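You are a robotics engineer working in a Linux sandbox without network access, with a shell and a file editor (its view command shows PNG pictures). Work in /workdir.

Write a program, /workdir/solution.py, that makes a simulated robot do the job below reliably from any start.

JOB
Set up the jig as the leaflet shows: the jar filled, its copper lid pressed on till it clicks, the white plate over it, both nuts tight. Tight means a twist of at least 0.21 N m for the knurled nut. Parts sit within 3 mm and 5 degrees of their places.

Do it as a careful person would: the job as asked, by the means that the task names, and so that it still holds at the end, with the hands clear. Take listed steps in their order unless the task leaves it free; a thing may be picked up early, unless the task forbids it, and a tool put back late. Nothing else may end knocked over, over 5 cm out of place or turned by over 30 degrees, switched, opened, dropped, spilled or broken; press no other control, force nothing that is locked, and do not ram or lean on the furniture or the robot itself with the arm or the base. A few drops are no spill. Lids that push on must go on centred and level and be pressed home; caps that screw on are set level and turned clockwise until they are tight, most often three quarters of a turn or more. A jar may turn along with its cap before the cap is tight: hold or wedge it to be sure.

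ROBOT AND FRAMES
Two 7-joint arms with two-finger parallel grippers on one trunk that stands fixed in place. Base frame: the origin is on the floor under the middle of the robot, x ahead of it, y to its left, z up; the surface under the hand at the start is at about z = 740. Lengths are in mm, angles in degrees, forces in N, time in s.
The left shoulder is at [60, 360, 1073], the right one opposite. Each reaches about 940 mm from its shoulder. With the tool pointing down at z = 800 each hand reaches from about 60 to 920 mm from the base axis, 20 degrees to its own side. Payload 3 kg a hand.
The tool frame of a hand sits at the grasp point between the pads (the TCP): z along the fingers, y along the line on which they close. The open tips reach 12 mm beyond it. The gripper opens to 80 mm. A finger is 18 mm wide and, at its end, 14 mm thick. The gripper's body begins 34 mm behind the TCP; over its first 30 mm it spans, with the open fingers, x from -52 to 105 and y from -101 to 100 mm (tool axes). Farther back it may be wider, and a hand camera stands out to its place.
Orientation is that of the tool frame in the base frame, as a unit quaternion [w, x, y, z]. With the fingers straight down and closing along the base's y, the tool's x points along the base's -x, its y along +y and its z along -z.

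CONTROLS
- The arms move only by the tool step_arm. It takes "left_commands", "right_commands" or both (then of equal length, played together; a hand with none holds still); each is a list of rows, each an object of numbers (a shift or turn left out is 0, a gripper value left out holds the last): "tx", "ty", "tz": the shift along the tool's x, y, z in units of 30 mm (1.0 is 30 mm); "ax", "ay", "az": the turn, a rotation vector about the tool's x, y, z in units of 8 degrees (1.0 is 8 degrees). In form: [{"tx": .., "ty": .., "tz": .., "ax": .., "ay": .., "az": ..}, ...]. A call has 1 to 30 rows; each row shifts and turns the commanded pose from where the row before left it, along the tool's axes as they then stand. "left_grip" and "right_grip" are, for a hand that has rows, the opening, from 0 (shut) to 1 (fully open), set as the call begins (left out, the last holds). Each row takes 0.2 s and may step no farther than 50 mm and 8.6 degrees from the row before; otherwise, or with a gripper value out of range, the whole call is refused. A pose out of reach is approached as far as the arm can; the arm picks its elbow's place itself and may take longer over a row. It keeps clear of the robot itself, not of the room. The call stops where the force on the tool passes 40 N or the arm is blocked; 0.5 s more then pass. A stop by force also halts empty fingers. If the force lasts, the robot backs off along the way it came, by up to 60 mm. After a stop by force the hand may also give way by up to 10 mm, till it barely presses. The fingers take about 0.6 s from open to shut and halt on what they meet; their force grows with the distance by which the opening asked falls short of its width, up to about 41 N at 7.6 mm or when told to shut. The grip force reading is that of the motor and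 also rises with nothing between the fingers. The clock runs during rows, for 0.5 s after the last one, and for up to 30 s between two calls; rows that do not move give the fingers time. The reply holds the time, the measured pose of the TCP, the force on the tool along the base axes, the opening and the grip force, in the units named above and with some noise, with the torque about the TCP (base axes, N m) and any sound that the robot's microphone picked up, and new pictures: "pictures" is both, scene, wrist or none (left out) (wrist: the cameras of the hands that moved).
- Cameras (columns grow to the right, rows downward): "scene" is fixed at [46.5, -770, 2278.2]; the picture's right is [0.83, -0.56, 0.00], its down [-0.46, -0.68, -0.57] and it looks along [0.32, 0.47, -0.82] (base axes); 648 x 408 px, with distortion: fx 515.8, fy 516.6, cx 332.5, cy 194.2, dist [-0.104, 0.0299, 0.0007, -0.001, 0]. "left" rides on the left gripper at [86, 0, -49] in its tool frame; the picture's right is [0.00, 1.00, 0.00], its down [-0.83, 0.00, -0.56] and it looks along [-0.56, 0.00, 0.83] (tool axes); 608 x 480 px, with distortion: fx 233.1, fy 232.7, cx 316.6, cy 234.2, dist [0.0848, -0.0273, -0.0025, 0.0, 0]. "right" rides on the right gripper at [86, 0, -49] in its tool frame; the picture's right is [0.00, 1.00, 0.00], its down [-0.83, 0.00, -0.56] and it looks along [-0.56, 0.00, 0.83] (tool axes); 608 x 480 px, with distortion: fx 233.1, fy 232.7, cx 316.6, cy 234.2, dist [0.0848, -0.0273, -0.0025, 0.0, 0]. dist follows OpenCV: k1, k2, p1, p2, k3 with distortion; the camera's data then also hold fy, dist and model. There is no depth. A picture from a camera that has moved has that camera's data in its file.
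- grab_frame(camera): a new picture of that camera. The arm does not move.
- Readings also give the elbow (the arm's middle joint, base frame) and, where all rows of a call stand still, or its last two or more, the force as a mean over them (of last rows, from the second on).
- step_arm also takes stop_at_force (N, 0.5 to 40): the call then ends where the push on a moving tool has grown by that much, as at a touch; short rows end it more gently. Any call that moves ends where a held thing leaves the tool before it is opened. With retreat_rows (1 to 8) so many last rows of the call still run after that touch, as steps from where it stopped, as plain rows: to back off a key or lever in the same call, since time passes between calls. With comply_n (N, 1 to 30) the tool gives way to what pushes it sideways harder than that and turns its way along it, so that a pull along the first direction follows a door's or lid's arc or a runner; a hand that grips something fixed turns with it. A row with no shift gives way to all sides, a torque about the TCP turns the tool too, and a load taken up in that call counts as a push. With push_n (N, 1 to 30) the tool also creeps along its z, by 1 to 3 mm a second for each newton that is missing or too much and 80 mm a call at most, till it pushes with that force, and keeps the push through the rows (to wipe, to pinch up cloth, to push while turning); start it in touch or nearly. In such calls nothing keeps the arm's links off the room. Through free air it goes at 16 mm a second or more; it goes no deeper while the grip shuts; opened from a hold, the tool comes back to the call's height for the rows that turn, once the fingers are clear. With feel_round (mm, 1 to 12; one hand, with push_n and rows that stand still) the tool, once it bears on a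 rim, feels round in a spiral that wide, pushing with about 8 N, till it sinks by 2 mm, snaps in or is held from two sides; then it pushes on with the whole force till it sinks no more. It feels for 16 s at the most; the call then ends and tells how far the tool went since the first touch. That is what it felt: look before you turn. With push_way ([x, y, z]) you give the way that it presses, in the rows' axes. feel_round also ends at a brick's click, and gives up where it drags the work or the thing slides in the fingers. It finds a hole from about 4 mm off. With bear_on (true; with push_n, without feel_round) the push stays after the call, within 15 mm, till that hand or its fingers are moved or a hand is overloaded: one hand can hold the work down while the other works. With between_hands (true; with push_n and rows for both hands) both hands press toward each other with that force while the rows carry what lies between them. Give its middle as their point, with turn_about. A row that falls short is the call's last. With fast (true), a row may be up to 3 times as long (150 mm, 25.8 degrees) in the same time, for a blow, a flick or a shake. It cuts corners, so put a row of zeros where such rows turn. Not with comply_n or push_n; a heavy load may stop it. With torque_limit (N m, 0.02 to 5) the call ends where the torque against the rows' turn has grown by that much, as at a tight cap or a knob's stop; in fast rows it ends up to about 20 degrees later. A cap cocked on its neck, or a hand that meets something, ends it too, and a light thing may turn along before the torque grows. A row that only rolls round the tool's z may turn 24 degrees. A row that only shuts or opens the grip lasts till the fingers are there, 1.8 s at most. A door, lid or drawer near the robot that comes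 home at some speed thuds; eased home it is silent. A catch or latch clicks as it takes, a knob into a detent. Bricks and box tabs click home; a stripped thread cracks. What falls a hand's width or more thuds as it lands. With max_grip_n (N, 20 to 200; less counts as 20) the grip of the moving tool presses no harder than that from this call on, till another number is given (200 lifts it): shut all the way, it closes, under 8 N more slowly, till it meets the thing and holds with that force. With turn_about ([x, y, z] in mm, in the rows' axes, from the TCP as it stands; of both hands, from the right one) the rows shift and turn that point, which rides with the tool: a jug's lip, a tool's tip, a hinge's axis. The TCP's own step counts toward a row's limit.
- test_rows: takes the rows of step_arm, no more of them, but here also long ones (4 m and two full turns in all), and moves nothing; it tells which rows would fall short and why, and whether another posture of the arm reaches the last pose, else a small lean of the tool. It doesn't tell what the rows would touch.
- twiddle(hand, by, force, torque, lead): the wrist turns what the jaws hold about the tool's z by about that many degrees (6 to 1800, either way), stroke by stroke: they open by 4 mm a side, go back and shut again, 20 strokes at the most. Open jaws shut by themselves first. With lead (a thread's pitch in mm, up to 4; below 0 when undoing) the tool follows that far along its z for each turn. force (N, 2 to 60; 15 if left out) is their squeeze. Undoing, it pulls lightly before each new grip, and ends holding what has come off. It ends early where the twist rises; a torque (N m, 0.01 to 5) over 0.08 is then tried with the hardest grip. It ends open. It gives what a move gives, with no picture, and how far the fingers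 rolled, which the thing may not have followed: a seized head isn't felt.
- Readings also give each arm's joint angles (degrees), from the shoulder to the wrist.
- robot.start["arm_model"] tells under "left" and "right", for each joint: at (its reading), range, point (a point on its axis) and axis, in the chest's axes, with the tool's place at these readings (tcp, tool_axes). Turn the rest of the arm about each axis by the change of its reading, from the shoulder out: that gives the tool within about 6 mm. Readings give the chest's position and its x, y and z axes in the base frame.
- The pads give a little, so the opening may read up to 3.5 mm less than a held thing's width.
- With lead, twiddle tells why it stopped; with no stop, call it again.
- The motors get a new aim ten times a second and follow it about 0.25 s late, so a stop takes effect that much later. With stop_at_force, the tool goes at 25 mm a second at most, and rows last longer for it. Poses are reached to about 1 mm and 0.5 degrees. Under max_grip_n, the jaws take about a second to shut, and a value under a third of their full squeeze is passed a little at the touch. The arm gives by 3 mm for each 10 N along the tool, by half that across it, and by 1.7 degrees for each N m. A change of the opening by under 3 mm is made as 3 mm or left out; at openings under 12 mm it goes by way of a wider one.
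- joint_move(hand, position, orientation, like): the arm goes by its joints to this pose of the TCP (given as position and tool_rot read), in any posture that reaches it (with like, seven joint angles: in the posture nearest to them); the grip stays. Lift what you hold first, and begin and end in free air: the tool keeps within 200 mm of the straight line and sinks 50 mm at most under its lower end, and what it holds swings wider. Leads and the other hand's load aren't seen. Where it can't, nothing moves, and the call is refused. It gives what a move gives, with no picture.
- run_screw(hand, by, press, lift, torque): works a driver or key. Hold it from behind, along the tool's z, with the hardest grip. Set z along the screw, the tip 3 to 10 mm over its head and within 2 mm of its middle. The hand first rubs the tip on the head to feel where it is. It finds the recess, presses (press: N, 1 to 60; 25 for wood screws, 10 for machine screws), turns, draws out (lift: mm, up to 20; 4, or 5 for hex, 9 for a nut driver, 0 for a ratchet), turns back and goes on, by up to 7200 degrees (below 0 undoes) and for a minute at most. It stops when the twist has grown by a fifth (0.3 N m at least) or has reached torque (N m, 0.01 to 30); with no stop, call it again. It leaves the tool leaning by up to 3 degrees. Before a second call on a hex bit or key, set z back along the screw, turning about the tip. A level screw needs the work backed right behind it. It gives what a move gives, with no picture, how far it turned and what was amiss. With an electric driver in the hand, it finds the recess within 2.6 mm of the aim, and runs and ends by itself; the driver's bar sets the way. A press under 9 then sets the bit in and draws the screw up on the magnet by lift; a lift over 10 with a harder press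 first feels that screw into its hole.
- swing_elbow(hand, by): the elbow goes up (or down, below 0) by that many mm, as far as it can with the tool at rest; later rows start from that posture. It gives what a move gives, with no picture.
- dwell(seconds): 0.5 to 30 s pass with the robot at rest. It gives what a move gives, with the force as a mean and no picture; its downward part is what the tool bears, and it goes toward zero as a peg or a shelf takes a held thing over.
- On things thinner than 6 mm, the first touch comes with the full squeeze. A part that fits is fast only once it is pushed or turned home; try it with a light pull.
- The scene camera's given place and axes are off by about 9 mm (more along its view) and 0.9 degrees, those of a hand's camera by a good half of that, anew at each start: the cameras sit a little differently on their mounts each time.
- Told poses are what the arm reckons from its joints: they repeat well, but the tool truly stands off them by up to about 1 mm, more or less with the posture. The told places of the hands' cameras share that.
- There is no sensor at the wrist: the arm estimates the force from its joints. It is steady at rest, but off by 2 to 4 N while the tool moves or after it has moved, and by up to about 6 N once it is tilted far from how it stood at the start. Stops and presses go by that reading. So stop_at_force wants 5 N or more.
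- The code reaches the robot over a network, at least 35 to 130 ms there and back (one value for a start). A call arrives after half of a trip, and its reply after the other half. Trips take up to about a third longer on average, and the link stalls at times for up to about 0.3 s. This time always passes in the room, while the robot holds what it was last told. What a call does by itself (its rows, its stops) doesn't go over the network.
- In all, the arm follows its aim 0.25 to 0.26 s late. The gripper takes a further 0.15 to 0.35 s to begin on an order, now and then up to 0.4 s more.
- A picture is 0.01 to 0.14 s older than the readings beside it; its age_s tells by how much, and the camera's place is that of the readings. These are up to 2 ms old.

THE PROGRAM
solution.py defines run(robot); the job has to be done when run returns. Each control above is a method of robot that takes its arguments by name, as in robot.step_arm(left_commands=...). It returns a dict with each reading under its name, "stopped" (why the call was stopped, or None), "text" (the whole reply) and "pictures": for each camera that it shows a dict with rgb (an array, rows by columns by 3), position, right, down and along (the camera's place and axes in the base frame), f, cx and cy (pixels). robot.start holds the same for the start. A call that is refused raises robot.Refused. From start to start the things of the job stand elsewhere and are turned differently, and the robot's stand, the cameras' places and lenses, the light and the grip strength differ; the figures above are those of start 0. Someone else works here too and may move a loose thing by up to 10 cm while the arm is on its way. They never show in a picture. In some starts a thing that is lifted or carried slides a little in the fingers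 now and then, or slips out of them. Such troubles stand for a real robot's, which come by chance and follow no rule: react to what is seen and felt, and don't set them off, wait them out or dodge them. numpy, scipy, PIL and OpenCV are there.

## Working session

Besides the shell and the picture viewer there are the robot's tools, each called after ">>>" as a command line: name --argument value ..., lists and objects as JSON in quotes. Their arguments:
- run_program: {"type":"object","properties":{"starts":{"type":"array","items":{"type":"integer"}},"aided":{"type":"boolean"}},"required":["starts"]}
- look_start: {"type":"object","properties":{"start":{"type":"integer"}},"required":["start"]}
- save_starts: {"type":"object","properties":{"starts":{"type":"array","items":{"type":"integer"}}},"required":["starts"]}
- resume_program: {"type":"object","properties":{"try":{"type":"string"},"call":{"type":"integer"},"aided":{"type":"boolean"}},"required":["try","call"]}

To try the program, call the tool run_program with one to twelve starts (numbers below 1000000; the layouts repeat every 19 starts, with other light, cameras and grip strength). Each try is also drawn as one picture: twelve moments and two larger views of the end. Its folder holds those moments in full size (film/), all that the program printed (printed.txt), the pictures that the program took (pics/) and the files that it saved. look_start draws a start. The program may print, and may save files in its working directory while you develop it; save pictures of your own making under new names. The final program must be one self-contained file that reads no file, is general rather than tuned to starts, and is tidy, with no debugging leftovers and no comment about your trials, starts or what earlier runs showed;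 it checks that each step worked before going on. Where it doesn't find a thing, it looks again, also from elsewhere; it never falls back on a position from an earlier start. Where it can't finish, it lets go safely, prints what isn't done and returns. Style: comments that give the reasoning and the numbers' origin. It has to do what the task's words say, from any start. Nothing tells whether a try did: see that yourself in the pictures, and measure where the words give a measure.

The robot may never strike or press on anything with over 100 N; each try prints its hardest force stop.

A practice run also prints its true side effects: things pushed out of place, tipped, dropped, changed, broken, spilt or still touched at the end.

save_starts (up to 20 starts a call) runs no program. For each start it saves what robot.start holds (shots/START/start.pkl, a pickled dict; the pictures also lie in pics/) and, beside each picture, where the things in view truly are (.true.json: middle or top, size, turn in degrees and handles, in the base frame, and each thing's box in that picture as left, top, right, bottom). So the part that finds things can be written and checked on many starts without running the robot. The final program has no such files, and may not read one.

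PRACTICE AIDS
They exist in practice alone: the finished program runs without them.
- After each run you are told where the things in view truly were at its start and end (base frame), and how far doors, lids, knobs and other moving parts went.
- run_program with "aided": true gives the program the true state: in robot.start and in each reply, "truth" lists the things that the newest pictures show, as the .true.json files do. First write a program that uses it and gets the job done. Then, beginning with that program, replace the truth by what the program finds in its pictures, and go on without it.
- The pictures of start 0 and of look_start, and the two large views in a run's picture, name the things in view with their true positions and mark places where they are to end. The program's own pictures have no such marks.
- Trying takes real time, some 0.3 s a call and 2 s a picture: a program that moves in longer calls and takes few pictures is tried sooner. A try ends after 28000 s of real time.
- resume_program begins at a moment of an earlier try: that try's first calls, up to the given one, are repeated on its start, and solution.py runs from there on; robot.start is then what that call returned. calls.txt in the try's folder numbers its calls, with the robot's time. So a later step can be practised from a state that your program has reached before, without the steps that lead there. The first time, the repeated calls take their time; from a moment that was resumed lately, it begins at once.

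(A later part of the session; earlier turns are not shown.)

```bash
cd /workdir && sed -n 1,400p src/p5.py
```

```text
# ---------------------------------------------------------------------------
# What is where
# ---------------------------------------------------------------------------
class Bench:
    """The jig, the leaflet, the plate's rest, the parts that are in place and those that lie loose."""

    def __init__(self, jig, leaflet):
        self.jig, self.leaflet, self.rest = jig, leaflet, None
        self.loose, self.placed = [], []
        self.needed = {"ring": 1, "jar": 1, "bundle": 3, "lid": 1, "spacer": 2, "plate": 1, "washer": 2, "nut": 2}

    def in_place(self, kind):
        return [p for p in self.placed if p.kind == kind]

    def missing(self):
        return {k: n - sum(p.kind == k for p in self.loose + self.placed) for k, n in self.needed.items()}

    def over_base(self, points, margin=0.0):
        return np.all(abs((points[..., :2] - self.jig.centre[:2]) @ spin(self.jig.yaw)[:2, :2]) < np.add(BASE_HALF, margin), -1)

    def cloud(self, but=None):
        """Points on everything that the hand has to keep clear of."""
        jig = self.jig
        clouds = [block(at(jig.centre, TABLE), BASE_HALF, BASE_TOP - TABLE, jig.yaw), self.leaflet.points]
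        for side in (1, -1):
            clouds += [tube(at(jig.post(side), BASE_TOP), POST_RADIUS, SHOULDER - BASE_TOP),
                       tube(at(jig.post(side), SHOULDER), STUD_RADIUS, STUD_TOP - SHOULDER)]
        if self.rest:
            clouds.append(block(at(self.rest.foot, TABLE), REST_HALF, REST_HEIGHT, self.rest.yaw))
        for part in self.loose + self.placed:
            if part is not but:
                clouds.append(part.surface())
            if part.kind == "plate" and part in self.placed:    # the hand comes from above: nothing under it is free
                rim = part.surface()[np.any(abs(SKIN["plate"][:, :2]) == PLATE_HALF, 1)][::4]
                clouds += [rim - drop * UP for drop in range(20, 140, 20)]
        return np.vstack(clouds)

    def obstacles(self, near, but=None):
        cloud = self.cloud(but)
        # The hand widens upward: low things matter only near the fingers.
        return cloud[np.linalg.norm(cloud[:, :2] - near[:2], axis=1) < 190 + 0.7 * (cloud[:, 2] - TABLE)]

    def ground(self, points):
        """The height of the flat top that a part would come to rest on there."""
        z = np.where(self.over_base(points), BASE_TOP, TABLE)
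        z[np.linalg.norm(points[..., :2] - self.jig.centre[:2], axis=-1) < DISC_RADIUS] = DISC_TOP
        for part in self.placed + self.loose:
            top = {"jar": JAR_FLOOR, "lid": 1.5, "plate": part.height}.get(part.kind)
            if top and part.tilt < 3:
                z = np.where(part.covers(points, -2), np.maximum(z, part.foot[2] + top), z)
        return z

    def in_sight(self, part, view):
        """Whether nothing stands between the camera and a part."""
        ray = np.linspace(part.middle, view.place, 60)
        return cKDTree(self.cloud(but=part)).query(ray[ray[:, 2] > part.middle[2] + 8])[0].min(initial=99) > 12

    def add(self, part, views):
        part = part.raised(TABLE)
        if part.kind == "jar":
            part = with_label(part, views_of(part.middle, views, 8))
        if part.kind == "plate" and abs(part.foot[2] - TABLE - REST_HEIGHT) < 3 and not self.rest:
            self.rest = part
        self.loose.append(part)

    def recheck(self, views, centre, radius):
        """Forget the loose parts near a place that the views no longer show where they were."""
        for part in list(self.loose):
            near = [v for v in views_of(part.middle, views) if self.in_sight(part, v)]
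            if len(near) >= 2 and apart(part.middle, centre) < radius:
                fitted, share = fit_part(part, near, 3)
                if share < 0.85 * ENOUGH[part.kind][1] or apart(fitted.middle, part.middle) > 3:
                    self.loose.remove(part)

    def strays(self, views, centre, radius, kind):
        """Patches of a kind's colour near a place that nothing known explains, the likeliest first."""
        def free(grid):
            return ~np.any([self.leaflet.covers(grid), self.over_base(grid, 1) & (COLOUR[kind] == "dark") & (self.ground(grid) < 800)]
                           + [p.covers(grid, 1) for p in self.loose + self.placed if COLOUR[p.kind] == COLOUR[kind]], 0)

        spots = spot_parts(views, kind, [(c - radius, c + radius) for c in centre[:2]], free, self.ground)
        return [(score, guess) for score, guess in spots if score > 0.6 * ENOUGH[kind][0]]

    def clear_spots(self, part, arm):
        """A few places on the table, near a part and within an arm's easy reach, with room for it and the hand."""
        spots = table_grid((-150, 121), (-520, 521), 15.0).reshape(-1, 2) + self.jig.centre[:2]
        room = cKDTree(self.cloud(but=part)[:, :2]).query(spots)[0] - max(part.radius, part.height / 2)
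        cost = (300 / np.clip(room, 1, 110) + 0.004 * np.linalg.norm(spots - part.middle[:2], axis=1)
                + 0.02 * np.maximum(np.linalg.norm(spots - arm.shoulder[:2], axis=1) - 660, 0)
                + 0.03 * np.maximum(self.jig.centre[0] - 110 - spots[:, 0], 0))     # the table's edge is near
        return [(100 - score, at(spot, TABLE)) for score, spot in peaks(100 - cost, spots, 80, 60, 3)]


# ---------------------------------------------------------------------------
# Handling the parts
# ---------------------------------------------------------------------------
class Retry(Exception):
    """A step went wrong in a way that a fresh look at a place may mend."""

    def __init__(self, reason, place):
        super().__init__(reason)
        self.place = place


# A way of setting a part down: what it costs, where its foot goes, the hand's yaw, the part's axis.
Seat = collections.namedtuple("Seat", "cost foot yaw axis", defaults=[UP])


# A honeycomb of places to try, nearest first. The jaws centre a part between them, so it reaches farther along them.
DABS = sorted((np.array([1.5 * (i + j % 2 / 2), 1.3 * j, 0]) for i in range(-6, 7) for j in range(-3, 4)),
              key=lambda d: np.hypot(d[0] / 1.6, d[1]))[:40]


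class Handler:
    def __init__(self, robot):
        self.robot = robot
        self.left, self.right = self.arms = Arm(robot, "left"), Arm(robot, "right")
        self.bench = self.working = self.grip = None
        self.doubted = False

    def note(self, *words):
        pass

    # ----- moving about --------------------------------------------------

    def park(self, arm):
        arm.rise(STUD_TOP + 50 + max(hang(arm.axes)))
        arm.move(np.array([640, 520 * arm.side, 1080.0]), np.zeros(3))

    def travel(self, arm, position, angles):
        """With an empty hand: up, then across. One arm works at a time; the other waits by its shoulder."""
        if self.working is not arm:
            self.park(self.left if arm is self.right else self.right)
            self.working = arm
        for _ in range(2):
            if arm.wound_up():
                self.note("UNWIND", arm.joints)
                self.park(arm)
                arm.unwind()
                self.note("UNWOUND", arm.joints)
            clear = STUD_TOP + 23 + max(*hang(arm.axes), *hang(tool_axes(*angles)))
            arm.rise(clear)
            arrived = arm.move(at(position, max(position[2], clear)), np.array(angles, float), opening=80)
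            if not arm.wound_up():
                break
        if not arrived:
            raise Retry(f"the {arm.name} arm was stopped ({arm.stopped or 'out of reach'})", position)

    # ----- looking -------------------------------------------------------

    def glance(self, arm, position, yaw):
        """A picture from there, or from as near as the arm reaches."""
        self.travel(arm, arm.within_reach(position, tool_axes(yaw), 12), (yaw, 0, 0))
        return arm.look()

    def get_bearings(self):
        """Find the jig, calibrate both cameras on it, and find the leaflet and the parts."""
        spots = [spot_jig(View(self.robot.start["pictures"][a.name])) for a in self.arms]
        for arm, x, y in ((self.left, 600, 100), (self.right, 600, -200), (self.left, 600, 350)):
            if max(score for score, _ in spots) < 0.6:
                spots.append(spot_jig(self.glance(arm, (x, y, 1100), 0)))
        score, rough = max(spots, key=lambda s: s[0])
        if score < 0.45:
            raise Failed("the jig was not found")
        views, facing_leaflet = [], []
        for arm in self.arms:
            def tour(stops):
                return [self.glance(arm, rough.centre + (dx, dy * arm.side, z), yaw * arm.side).picture
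                        for dx, dy, z, yaw in stops]

            pictures = tour(((-150, 40, 1090, 0), (-60, 0, 980, 0), (0, 0, 980, 70), (0, 60, 980, -90), (-20, 20, 980, -175)))
            arm.mount, arm.jig, share = calibrate(pictures)
            if share < 0.6:
                pictures += tour(((-30, 0, 1030, -135), (-30, 30, 1030, -45), (-30, 0, 1030, 35)))
                arm.mount, arm.jig, share = calibrate(pictures)
            if share < 0.5:
                raise Failed(f"the {arm.name} camera could not be calibrated")
            pictures += tour(((20, 250, 1000, -175), (0, 380, 1000, -90), (10, 260, 1000, 0), (-120, 260, 1000, 0)))
            own = [View(p, arm.mount) for p in pictures]
            views += own
            facing_leaflet += own[:2] + own[-2:]
        self.bench = Bench(self.right.jig, Leaflet(facing_leaflet, self.right.jig))
        for part in find_parts(views, lambda g: self.bench.over_base(g, 1) | self.bench.leaflet.covers(g), self.bench.needed):
            self.bench.add(part, views)

    def nearer(self, place):
        return self.left if place[1] > self.bench.jig.centre[1] else self.right

    def look_round(self, arm, place, height):
        """Pictures from four sides, with the TCP at a height over a place or as near as it can get."""
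        views, obstacles = [], self.bench.obstacles(place)
        for yaw in sorted(arm.mid_yaw + np.array([-120, -40, 40, 120]), reverse=bool(arm.angles[0] > arm.mid_yaw)):
            axes = tool_axes(yaw)
            above = arm.within_reach(at(place, max(height, TRAVEL + 20)), axes, 12)
            self.travel(arm, above, (yaw, 0, 0))
            for z in np.arange(height, TRAVEL, 20):
                if arm.awkwardness(at(above, z), axes, yaw, 80, obstacles, 15) < 3:
                    arm.move(at(above, z))
                    break
            views.append(arm.look())
        return views

    def survey(self, centre, radius=200.0):
        """Look at an area from four sides, then closely at whatever might be a missing part."""
        bench = self.bench
        views = self.look_round(self.nearer(centre), centre, 1000)
        bench.recheck(views, centre, radius)
        for kind in SIZE:
            for score, guess in bench.strays(views, centre, radius, kind)[:3] if bench.missing()[kind] > 0 else ():
                if bench.missing()[kind] < 1 or any(p.covers(guess.middle) for p in bench.loose if p.kind == kind):
                    continue
                # From this height the part fills about a fifth of the picture, and the tips clear it however it lies.
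                close = self.look_round(self.nearer(guess.foot), guess.foot, guess.foot[2] + 45 + 1.6 * np.hypot(guess.radius, guess.height / 2))
                rivals = [k for group in ALIKE if kind in group for k in group if bench.missing()[k] > 0]
                _, part, colour, share = max((any_pose(Part(k, guess.foot, guess.axes), close, bench.ground) for k in rivals), key=lambda f: f[0])
                self.note("stray", part, f"z{part.middle[2]:.1f} t{part.tilt:.0f} spot {score:.2f} colour {colour:.2f} share {share:.2f} |",
                          *(f"{f[1].tilt:.0f}:{f[0]:.2f}" for f in any_pose.dbg))
                known = any(np.linalg.norm(p.middle - part.middle) < part.radius for p in bench.loose + bench.placed if p.kind == part.kind)
                if share > 0.75 * ENOUGH[part.kind][1] and colour > ENOUGH[part.kind][0] and not known:
                    bench.add(part, close)
        self.note("survey", centre, [f"{p} z{p.middle[2]:.0f} t{p.tilt:.0f}" for p in bench.loose if apart(p.foot, centre) < 270], {k: n for k, n in bench.missing().items() if n})

    def find_all(self, kind, near):
        """Search the table, from a place outward, for as long as a part of this kind is missing."""
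        places = [self.bench.jig.centre + (dx, dy, 0) for dy in (-260, 260, 0, -520, 520) for dx in (-110, 130)]
        for place in sorted(places, key=lambda p: apart(p, near)):
            if self.bench.missing()[kind] > 0:
                self.survey(place)

    # ----- planning ------------------------------------------------------

    def plan(self, parts, seats, snug=False):
        """The least awkward part, grip and seat. seats(grip, part) gives those to try, the best first for each yaw."""
        best, known, around = (np.inf, None, None, None), {}, {}

        def possible(grip, part):
            key = (grip.arm, round(grip.lean), *grip.offset.round(), part.kind == "jar" and grip.yaw)
            if key not in known:
                found = {}
                for seat in seats(grip, part):
                    spot = (*seat.foot[:2].round(), seat.yaw)
                    if spot not in found:
                        if spot[:2] not in around:
                            around[spot[:2]] = self.bench.obstacles(seat.foot, but=part if len(parts) == 1 else None)
                        # In a snug place the fingers may come to a touch, as they open by only 1 mm there.
                        cost = grip.arm.awkwardness(*grip.pose(*seat[1:]), seat.yaw, HELD_WIDTH[part.kind] + 2 if snug
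                                                    else max(grip.release, HELD_WIDTH[part.kind]), around[spot[:2]], 0 if snug else 1)
                        if cost < np.inf:
                            found[spot] = seat._replace(cost=seat.cost + cost * (0.2 if snug else 1))
                known[key] = list(found.values())
            return known[key]

        for part, arm in itertools.product(parts, self.arms):
            if apart(part.middle, arm.shoulder) > 1000:
                continue
            obstacles = self.bench.obstacles(part.middle, but=part)
            for posed in [part] + [part.reversed()] * (part.kind in REVERSIBLE and part.tilt > 60):
                for grip in sorted(grips_on(posed, arm), key=lambda g: g.cost):
                    # What lies far out leaves few ways of holding it, so it gets the first and roomiest seat.
                    cost = grip.cost + 0.05 * min(1000 - apart(part.middle, arm.shoulder), 230) * snug
                    if cost < best[0]:
                        pose = *grip.pose(posed.foot, grip.yaw, posed.axis), grip.yaw
                        pick = arm.awkwardness(*pose, grip.opening, obstacles)
                        if pick == np.inf:
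                            pick, grip.opening = 3 + arm.awkwardness(*pose, grip.release, obstacles), grip.release
                        if clearances(*pose[:2], HELD_WIDTH[part.kind], obstacles)[0] < 0:     # they would close on something else too
                            pick = np.inf
                        cost += pick
                    if cost < best[0]:
                        for seat in possible(grip, posed if posed is not part else part):
                            total = cost + seat.cost + 0.008 * abs(seat.yaw - grip.yaw) + 0.002 * apart(seat.foot, part.foot)
                            if total < best[0]:
                                best = (total, (part, posed), grip, seat)
        if best[1]:
            self.note("plan", best[1][1], f"tilt {best[1][1].tilt:.0f} cost {best[0]:.1f}", best[2].arm.name, f"yaw {best[2].yaw:.0f} lean {best[2].lean:.0f}", best[2].offset, best[3].foot, round(best[3].yaw), best[3].axis)
        return best

    # ----- taking and setting down ---------------------------------------

    def pick(self, known, part, grip):
        """Close in on a part and grip it, looking again at every stage as someone may have moved it."""
        arm, kind, bench = grip.arm, part.kind, self.bench
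        tcp, angles = grip.on(part)
        self.travel(arm, at(tcp, TRAVEL + 20), angles)
        views, tilted = [], part.tilt % 180 > 0.5
        for stage in range(3):
            tcp, angles = grip.on(part)
            if stage == 1:
                above = at(tcp, max(tcp[2] + 45, part.surface()[:, 2].max() + 25))
                arm.move(above, angles, opening=grip.opening)
                arm.settle(above, angles, 0.6)
            elif stage == 2 and arm.lower(tcp[2]) and arm.position[2] > tcp[2] + 1.5:
                bench.loose.remove(known)
                raise Retry(f"the hand met something over the {part}", part.middle)
            views.append(arm.look())
            fitted, share = fit_part(part, views, 5 if stage == 0 else 2, 1.0 if tilted else 0.7, 3 if tilted else 0.01)
            alone = fit_part(fitted, views[-1:], 1.5)[1]
            self.note("look", stage, fitted.middle, round(share, 2), round(alone, 2))
            if stage < 2 and (alone < 0.7 * ENOUGH[kind][1] or apart(fitted.middle, known.middle) > 8):
                bench.loose.remove(known)
                raise Retry(f"the {known} is not where it was", known.middle)
            if stage == 0 and not self.doubted:
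                for other in bench.loose:
                    shown = colour_at(other, views[0]) if other is not known and apart(other.foot, tcp) < 260 else None
                    if shown is not None and shown < 0.2 and other.kind != "plate" and bench.in_sight(other, views[0]):
                        self.doubted = True
                        raise Retry(f"the {other} is not where it was", other.middle)
            if alone > 0.7 * ENOUGH[kind][1]:
                if kind == "plate":
                    grip.yaw += wrap(fitted.yaw - grip.yaw, 180)
                part = fitted
        self.doubted = False
        tcp, angles = grip.on(part)
        arm.settle(at(tcp, arm.aim[2]), angles)
        arm.jaws(80 if kind == "lid" else 0, 20 if kind == "bundle" else 200)
        self.note("grip", arm.width, arm.position, arm.force)
        bench.loose.remove(known)
        if not self.holds(grip):
            arm.jaws(grip.opening)
            raise Retry(f"the jaws missed the {part}", part.middle)
        # The jaws centre the part between them, but along them it stays where it stood.
        grip.offset[[0, 2]] = ((arm.position - part.foot) @ frame_about(part.axis, grip.yaw))[[0, 2]]
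        self.grip = grip

    def holds(self, grip):
        return (abs(grip.arm.width - HELD_WIDTH[grip.kind]) < {"jar": 1.1, "bundle": 5.0}.get(grip.kind, 3.0)
                and "left the tool" not in grip.arm.stopped)

    def check_held(self):
        grip = self.grip
        if not self.holds(grip):
            self.grip, place = None, grip.held().middle
            self.note("SLIP", grip.kind, grip.arm.width, grip.held().foot, grip.arm.stopped[:30])
            grip.arm.jaws(grip.release)
            raise Retry(f"the {grip.kind} slipped from the fingers", place)

    def carry(self, seat, gap):
        """Carry the held part to `gap` over a seat. Gives the height of the TCP at which it sits there."""
        grip, bench = self.grip, self.bench
        arm = grip.arm

        def target():
            position, axes = grip.pose(*seat[1:])
            return position + gap * UP, tool_angles(axes, seat.yaw)

        def risk(points):   # what falls on the jig is hard to get at, what falls near the table's edge is lost
            return 1 + 2 * bench.over_base(points, 10) + np.maximum(bench.jig.centre[0] - 130 - points[:, 0], 0) / 20

        way = low_way(grip, *target(), bench.cloud(), risk)
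        self.note("way", len(way[0]), "top", round(way[0][:, 2].max() - way[0][-1, 2]), "high rows", np.sum(way[0][:, 2] - grip.offset[2] > 800))
        arrived = arm.follow(*way)
        self.check_held()
        if not arrived:
            raise Retry(f"the {arm.name} arm was stopped ({arm.stopped or 'out of reach'})", arm.position)
        if grip.kind != "bundle":
            self.look_at_load()
        arm.settle(*target(), 0.4)
        self.check_held()
        return target()[0][2] - gap

    def look_at_load(self):
        """The part may have slid down in the fingers. The ring and the jar, pinched at one side, also sag or swivel."""
        grip, arm = self.grip, self.grip.arm
        held, view, pinched = grip.held(), arm.look(), grip.kind in ("ring", "jar")
        part, share = max((fit_part(Part(held.kind, held.foot - slide * UP, held.axes), [view], 3, 3, 3 if pinched else 0.01)
                           for slide in (0, 4, 8, 12)), key=lambda f: f[1])
        self.note("INHAND", grip.kind, held.middle, "seen", (part.foot - held.foot) @ spin(arm.angles[0]), round(part.tilt, 1), round(share, 2))
        if share > ENOUGH[grip.kind][1] and (pinched or part.foot[2] < held.foot[2] - 3):
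            part = part if pinched else Part(held.kind, at(held.foot, part.foot[2]), held.axes)
            grip.offset, grip.stance = (arm.position - part.foot) @ part.axes, part.axes.T @ arm.axes

    def lower_into(self, z, slack, over, play):
        """Lower the held part to z, or till it rests. If it catches on the way, dab round for the way in.

        Rubbing it round would twist it in the fingers. play is how far (mm) it may be off and still go in.
        """
        arm = self.grip.arm
        middle, angles, dabs = arm.aim.copy(), arm.angles.copy(), enumerate(DABS)
        while arm.lower(z - over) and arm.position[2] > z + slack:
            self.check_held()
            caught = arm.position[2]
            self.note("caught", arm.position, round(caught - z, 1))
            for n, dab in dabs:
                spot = middle + play * spin(angles[0]) @ dab
                # 4 mm past the touch is a push of about 6 N. The plate may also be out of line by half a degree.
                way = [at(arm.aim, caught + 3)] * 2 + [at(spot, caught + h) for h in (3, 3, 0, -4)]
                arm.follow(way, [angles + (0.5 * ((n + 1) % 3 - 1), 0, 0)] * 6)
                self.check_held()
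                if arm.position[2] < caught - 2.6:
                    self.note("dabbed", n, dab, arm.position)
                    break
            else:
                raise Retry(f"the {self.grip.kind} did not go in", arm.position)
        self.check_held()
        self.note("touch", arm.position, round(arm.position[2] - z, 1), arm.force)

    def let_go(self, aside=None):
        grip, self.grip = self.grip, None
```

```bash
cd /workdir && sed -n 400,760p src/p5.py
```

```text
        grip, self.grip = self.grip, None
        grip.arm.jaws(grip.release)
        self.note("released", grip.arm.width)
        if aside is not None:
            grip.arm.move(grip.arm.aim + aside, step=3)
        grip.arm.rise(grip.arm.aim[2] + 25, step=13)
        grip.arm.anchor()       # a push leaves the pose asked for deeper than the one measured

    def table_seats(self, grip, part, leans, spots):
        """Ways of setting a part on the table with its axis leaning by given angles."""
        for (cost, spot), lean in itertools.product(spots, leans):
            depth = -(SKIN[part.kind] @ turn([0, lean, 0])[2]).min()
            for yaw in grip.arm.yaws(15):
                axis = spin(yaw) @ turn([0, lean, 0])[:, 2]
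                # A lying part is next taken with the wrist over its top end, which should be toward the robot.
                away = 3 * (1 + axis @ unit(at(spot - grip.arm.shoulder, 0))) * (abs(lean) > 45)
                yield Seat(cost + away + 0.2 * abs(wrap(lean, 90)), spot + depth * UP - at(axis, 0) * part.height / 2, yaw, axis)

    def set_down(self, seat):
        arm = self.grip.arm
        arm.lower(self.carry(seat, 12) - 5)
        self.check_held()
        self.let_go()

    def put_aside(self):
        """Set the held part down on the table, so that the hand is free."""
        grip = self.grip
        part, cloud = grip.held(), self.bench.cloud()
        grip.arm.rise(grip.arm.aim[2] + 12)
        seats = [s._replace(cost=s.cost + 0.008 * abs(s.yaw - grip.arm.angles[0])
                            + grip.arm.awkwardness(*grip.pose(*s[1:]), s.yaw, grip.opening, self.bench.obstacles(s.foot)))
                 for s in self.table_seats(grip, part, (0, 90 * np.sign(grip.lean)), self.bench.clear_spots(part, grip.arm)[:2])]
        seat = min(seats, key=lambda s: s.cost, default=None)
        if seat is None or seat.cost == np.inf:
            grip.arm.lower(TABLE + TIP)
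            self.let_go()
        else:
            self.set_down(seat)
        return grip.arm.position

    def relay(self, parts):
        """Set a part that cannot be put in place from where it lies down anew: upright, or else a step nearer to it."""
        for part in parts:
            spots = {arm: self.bench.clear_spots(part, arm) for arm in self.arms}
            for leans in ((0, 8, -8), (90, -90, 100, -100, 107, -107))[:1 + (90 in RESTS[part.kind] and part.tilt > 30)]:
                _, found, grip, seat = self.plan([part], lambda g, p: self.table_seats(g, p, leans, spots[g.arm]))
                if found:
                    self.pick(*found, grip)
                    self.set_down(seat)
                    self.survey(seat.foot)
                    return
        raise Failed(f"the hand cannot get at the {parts[0]}")

    def fetch(self, kind, seats, snug=False):
        """Grip a part so that it can be put in one of the seats. Gives that seat."""
        for _ in range(4):
            self.find_all(kind, self.working.position)
            parts = [p for p in self.bench.loose if p.kind == kind]
            # One that has fallen into the jar would be in the way of the others.
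            parts = [p for p in parts if apart(p.middle, self.bench.jig.centre) < DISC_RADIUS] or parts
            if not parts:
                raise Failed(f"no {kind} was found")
            _, found, grip, seat = self.plan(parts, seats, snug)
            if found:
                self.pick(*found, grip)
                return seat
            self.relay(parts)
        raise Failed(f"no way was found to put the {kind} in place")


# ---------------------------------------------------------------------------
# The job
# ---------------------------------------------------------------------------
# Where each part's foot comes to rest: the heights of the stack, added up.
SEAT = {"ring": BASE_TOP, "jar": DISC_TOP, "bundle": DISC_TOP + JAR_FLOOR, "lid": DISC_TOP + 131,
        "spacer": SHOULDER, "plate": SHOULDER + 25, "washer": SHOULDER + 35, "nut": SHOULDER + 43}
NUT_LOOSE = STUD_TOP - 8        # a nut slides down this far before its thread takes

# A step of the job. One that puts a part in place is done when `count` parts of its kind are in place.
Step = collections.namedtuple("Step", "name act side kind count", defaults=[0, None, 1])


class Job(Handler):
    def __init__(self, robot):
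        super().__init__(robot)
        self.offsets = {}       # how far each kind of part was last seen to stand off its place
        self.run_down_nuts = set()

    def place_of(self, kind, arm, side=0):
        """Where a part belongs, as this arm's own camera has measured the jig."""
        return at(arm.jig.post(side), SEAT[kind] + arm.jig.rise)

    def measure(self, kind, arm, side=0, views=None):
        """Fit a part in its place. Gives it and the views, or None if it is not there."""
        foot = self.place_of(kind, arm, side)
        if kind == "nut" and side not in self.run_down_nuts:
            foot[2] += NUT_LOOSE - SEAT["nut"]
        views = views or self.look_round(arm, foot, TRAVEL + 10)
        part, share = fit_part(Part(kind, foot, spin(arm.jig.yaw + 90)), views, 4, 0.7, 0.01)
        self.note("confirm", kind, part.foot - foot, round(part.tilt, 1), round(share, 2), len(views))
        if share > 0.8 * ENOUGH[kind][1] and np.linalg.norm(part.foot - foot) < 4.5:
            self.offsets[kind] = at(part.foot - foot, 0)
            return part
        return None

    def confirm(self, kind, side=0):
        """Look at a part that has just been let go: on the hand's way up and, in doubt, from all round."""
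        arm = self.working
        views = [arm.look()]
        arm.rise(TRAVEL + 20)
        part = self.measure(kind, arm, side, views + [arm.look()]) or self.measure(kind, arm, side)
        if not part:
            raise Retry(f"the {kind} is not in its place", self.place_of(kind, arm, side))
        self.bench.placed.append(part)

    def put_ring(self, _):
        seat = self.fetch("ring", lambda g, _: [Seat(0, self.place_of("ring", g.arm), yaw) for yaw in g.arm.yaws(7.5)])
        self.lower_into(self.carry(seat, 16), 2.8, 4, 1.2)
        self.let_go()
        self.confirm("ring")

    def put_jar(self, _):
        def label_to_front(grip, jar):
            label = bearing(jar.axes[:, 0] @ frame_about(jar.axis, grip.yaw))
            yaw = grip.arm.mid_yaw + wrap(self.bench.jig.yaw + 180 - label - grip.arm.mid_yaw)
            return [Seat(0, self.place_of("jar", grip.arm) + self.offsets["ring"], yaw)]

        seat = self.fetch("jar", label_to_front)
        self.lower_into(self.carry(seat, 28), 7, 4, 1.2)
        self.let_go()
        self.confirm("jar")
        self.look_into_jar()

    def look_into_jar(self):
        """Measure the jar and see which bundles stand in it: each one that goes in can shift the others."""
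        arm, bench = self.working, self.bench
        views = self.look_round(arm, arm.jig.centre, TRAVEL + 10)
        jar = self.measure("jar", arm, views=views)
        if not jar:
            raise Failed("the jar does not stand in the ring")
        bench.placed = [p for p in bench.placed if p.kind not in ("jar", "bundle")] + [jar]
        bench.loose = [p for p in bench.loose if not jar.covers(p.middle)]
        bundles = bundles_in(jar, views)
        self.note("confirm", "bundles", [b.foot for b in bundles])
        for bundle in bundles:      # one that has dropped into the middle leaves no room for the rest
            (bench.placed if len(bundles) == 3 or apart(bundle.foot, jar.foot) > 20 else bench.loose).append(bundle)

    def places_in_jar(self):
        """Places for the next bundle, from the jar's middle, with the least gap that each leaves to those after it."""
        middle = at(self.working.jig.centre, 0) + self.offsets["jar"]
        inside = [at(p.foot, 0) - middle for p in self.bench.in_place("bundle")]
        # Beside the studs the hand gets lowest with the bundles at about 30, 150 and 270 degrees.
        ways = np.arange(0, 360, 3) if inside else (33, 36, 144, 147)
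        spots = np.array([r * heading(self.bench.jig.yaw + way) for r in (26, 28) for way in ways])
        gaps = np.min([np.linalg.norm(spots - p, axis=1) - BUNDLE_WIDTH for p in inside] + [np.full(len(spots), 5.0)], 0)
        if len(inside) == 1:
            gaps = np.minimum(gaps, np.max(np.minimum(np.linalg.norm(spots - spots[:, None], axis=-1) - BUNDLE_WIDTH, gaps), 1))
        wanted = (gaps > gaps.max() - 1.5) & (np.linalg.norm(spots, axis=1) > 27 * (len(inside) < 2))
        return list(zip(spots[wanted], gaps[wanted]))

    def put_bundle(self, _):
        places, before = self.places_in_jar(), len(self.bench.in_place("bundle"))

        def lowest(grip, _):
            """The hand stops at the jar's rim, so the bundle has to be let go a little over the floor."""
            middle = self.place_of("bundle", grip.arm) + self.offsets["jar"]
            return [Seat(fall - 2 * gap, middle + spot + fall * UP, yaw) for spot, gap in places
                    for skew in (0, 10, -10) for yaw in grip.arm.yaws(180, round(bearing(spot)) + skew)
                    for fall in (8, 11, 14, 18, 24, 32, 40)] * bool(abs(grip.lean) < 33)

        seat = self.fetch("bundle", lowest, snug=True)
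        self.lower_into(self.carry(seat, SEAT["jar"] + SIZE["jar"][1] + 14 - seat.foot[2]), 14, 1.5, 1.5)
        # The open fingers can wedge in the jar's rim and would lift it: first step to where it is wider.
        self.let_go(aside=7 * unit(at(self.working.jig.centre - self.working.aim, 0)) + 4 * UP)
        self.look_into_jar()
        if len(self.bench.in_place("bundle")) <= before:
            raise Retry("the bundle does not stand in the jar", seat.foot)

    def put_lid(self, _):
        seat = self.fetch("lid", lambda g, _: [Seat(0, self.place_of("lid", g.arm) + self.offsets["jar"], yaw)
                                               for yaw in g.arm.yaws(7.5)] * bool(abs(g.lean) < 1))
        arm = self.working
        z, clicks = self.carry(seat, 24), arm.clicks
        self.lower_into(z, 5, 6, 1.0)
        for push in (22, 30, 30):
            arm.press(push, 8)
            self.note("push", arm.position, round(arm.position[2] - z, 1), arm.force)
            if arm.clicks > clicks:
                break
        else:
            raise Failed("the lid did not click")
        # The push bends the arm and drags the jar aside: ease off before letting go.
        arm.press(3, 10)
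        self.note("ease", arm.position, arm.force)
        self.let_go()
        self.confirm("lid")

    def true_up_jar(self, _):
        """The jar has 2.6 mm of play and may have turned a little: set it right by its lid."""
        arm = self.left
        front = at(arm.jig.centre + 115 * arm.jig.front, 920)
        for _ in range(4):
            lid = self.measure("lid", arm)
            if not lid:
                raise Failed("the lid does not sit on the jar")
            shift = -self.offsets["lid"]
            self.travel(arm, front, (arm.jig.yaw, 0, 0))
            arm.move(front)
            twist = -(label_skew(Part("jar", self.place_of("jar", arm) - shift, spin(arm.jig.yaw + 180)), arm.look()) or 0)
            self.note("true up", shift, round(twist, 1))
            if np.linalg.norm(shift) < 1.3 and abs(twist) < 2:
                return
            tcp, angles = at(lid.foot, SEAT["lid"] + arm.jig.rise + TIP + 4), np.array([arm.mid_yaw + 60, 0, 0])
            self.travel(arm, at(tcp, TRAVEL), angles)
            arm.move(tcp + 30 * UP, opening=OPENINGS["lid"][0])
            arm.lower(tcp[2])
            arm.settle(tcp, angles)
            arm.jaws(80)
            arm.anchor()
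            arm.settle(arm.position + shift, arm.angles + (twist, 0, 0))
            arm.jaws(OPENINGS["lid"][1])
            arm.rise(arm.aim[2] + 25, step=13)

    def put_plate(self, _):
        seat = self.fetch("plate", lambda g, _: [Seat(0, self.place_of("plate", g.arm), yaw) for yaw in g.arm.yaws(180, g.arm.jig.yaw + 90)])
        self.lower_into(self.carry(seat, STUD_TOP + 14 - seat.foot[2]), 15, 4, 0.6)
        self.let_go()
        self.confirm("plate")

    def put_on_stud(self, kind, side):
        rest = NUT_LOOSE if kind == "nut" else SEAT[kind]

        def lowest(grip, _):
            """As low on the stud as the hand gets, and at least 10 mm down it."""
            foot = self.place_of(kind, grip.arm, side) + (rest - SEAT[kind]) * UP
            return [Seat(0.1 * fall, foot + fall * UP, yaw) for yaw in grip.arm.yaws(15)
                    for fall in {"spacer": (12, 24, 36, 48), "washer": (0, 6, 13), "nut": (0,)}[kind]] * bool(abs(grip.lean) < 53)

        seat = self.fetch(kind, lowest)
        z = self.carry(seat, STUD_TOP + 14 - seat.foot[2])
        self.lower_into(z, STUD_TOP - 4 - seat.foot[2], 4 if seat.foot[2] < rest + 3 else 0, 0.6)
        self.let_go()
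        self.confirm(kind, side)

    def stalls(self, arm, tcp):
        """Whether the nut withstands the hardest grip.

        The twist that the wrist reads ripples by 0.15 N m, too much to tell 0.21 by. But the head
        has twelve corners: if it stands still, the pads ride up them and part by 0.9 mm. That
        takes 0.28 N m of a weak grip (22 N) and 0.5 N m of a strong one (41 N).
        """
        arm.move(tcp, np.array([arm.mid_yaw, 0, 0]), opening=OPENINGS["nut"][0])
        arm.jaws(0)
        widths = []
        for _ in range(16):     # 48 degrees clockwise, which takes in a whole climb
            arm.play([{"az": 0.375}])
            widths.append(arm.width)
            self.note("twist", arm.width, arm.torque[2])
        arm.jaws(OPENINGS["nut"][0])
        arm.anchor()
        return np.max(widths - np.minimum.accumulate(widths)) > 0.45

    def tighten(self, side):
        arm = self.left if side > 0 else self.right
        seated, angles = self.place_of("nut", arm, side) + 16 * UP, np.array([arm.mid_yaw, 0, 0])
        self.travel(arm, at(seated, TRAVEL), angles)
        arm.move(seated + 48 * UP, opening=OPENINGS["nut"][0])
        arm.settle(seated + 48 * UP, angles)
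        arm.lower(seated[2] + NUT_LOOSE - SEAT["nut"])
        for call in range(8):       # it takes 6.1 turns of the M8 thread; a call makes about two and a half
            arm.read(self.robot.twiddle(hand=arm.name, by=1800, force=20, torque=0.35, lead=1.25))
            arm.anchor()
            self.note("twiddle", arm.position, arm.angles, arm.width, arm.stopped, [l for l in arm.text.split("\n") if "roll" in l])
            tight = (call >= 2 or arm.stopped) and self.stalls(arm, seated)
            if tight:
                break
        arm.rise(arm.aim[2] + 25, step=13)
        if not tight:
            raise Failed("the nut keeps turning")
        self.run_down_nuts.add(side)
        if not self.measure("nut", arm, side):
            raise Failed("the nut is stuck before it is down on its washer")

    def steps(self):
        """In the leaflet's order."""
        sides = ((-1, "right", 1), (1, "left", 2))

        def on_studs(kind):
            return [Step(f"the {name} {kind}", lambda s: self.put_on_stud(kind, s), side, kind, n) for side, name, n in sides]

        return [Step("the ring", self.put_ring, 0, "ring"), Step("the jar", self.put_jar, 0, "jar"),
                *(Step(f"bundle {n}", self.put_bundle, 0, "bundle", n) for n in (1, 2, 3)),
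                Step("the lid", self.put_lid, 0, "lid"), Step("truing up the jar", self.true_up_jar),
                *on_studs("spacer"), Step("the plate", self.put_plate, 0, "plate"), *on_studs("washer"), *on_studs("nut"),
                *(Step(f"tightening the {name} nut", self.tighten, side) for side, name, _ in sides)]

    def dropped_in(self, step, place):
        """Whether a part that was lost near its place has fallen into it."""
        bench = self.bench
        if apart(place, bench.jig.post(step.side)) < 90:
            if step.kind == "bundle":
                self.look_into_jar()
            elif len(bench.in_place(step.kind)) < step.count:
                part = self.measure(step.kind, self.working, step.side)
                if part:    # the lid still wants its push
                    (bench.loose if step.kind == "lid" else bench.placed).append(part)
        return len(bench.in_place(step.kind)) >= step.count

    def attempt(self, step):
        """Do a step. After a mishap: free the hand, look at the place, and go at it again."""
        kind, place = step.kind, None
        for _ in range(8):
            try:
                if self.grip:
                    place = self.put_aside()
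                if kind and place is not None and not self.dropped_in(step, place):
                    self.survey(place)
                if not kind:
                    return step.act(step.side)
                while len(self.bench.in_place(kind)) < step.count:
                    step.act(step.side)
                return None
            except Retry as trouble:
                print(f"{step.name}: {trouble}; looking again")
                place = trouble.place
        raise Failed("it went wrong again and again")

    def stand_down(self):
        """Leave nothing in the hand, and the hands clear of the jig."""
        if self.grip and self.grip.kind == "lid" and self.grip.held().foot[2] > SEAT["lid"] - 3:
            self.let_go()       # it is on the jar, and may be fast
        with contextlib.suppress(Retry, self.robot.Refused):
            if self.grip:
                self.put_aside()
        if self.grip:
            self.grip.arm.lower(TABLE + TIP + TIP_GAP)
            self.let_go()
        if self.working:
            self.park(self.working)

    def run(self):
        steps = self.steps()
        try:
            self.get_bearings()
            while steps:
                self.note("==", steps[0].name)
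                self.attempt(steps[0])
                steps.pop(0)
        except (Failed, Retry, self.robot.Refused) as trouble:
            print(f"Stopped: {trouble}. Not done: {', '.join(step.name for step in steps)}.")
        self.stand_down()


def run(robot):
    Job(robot).run()
```

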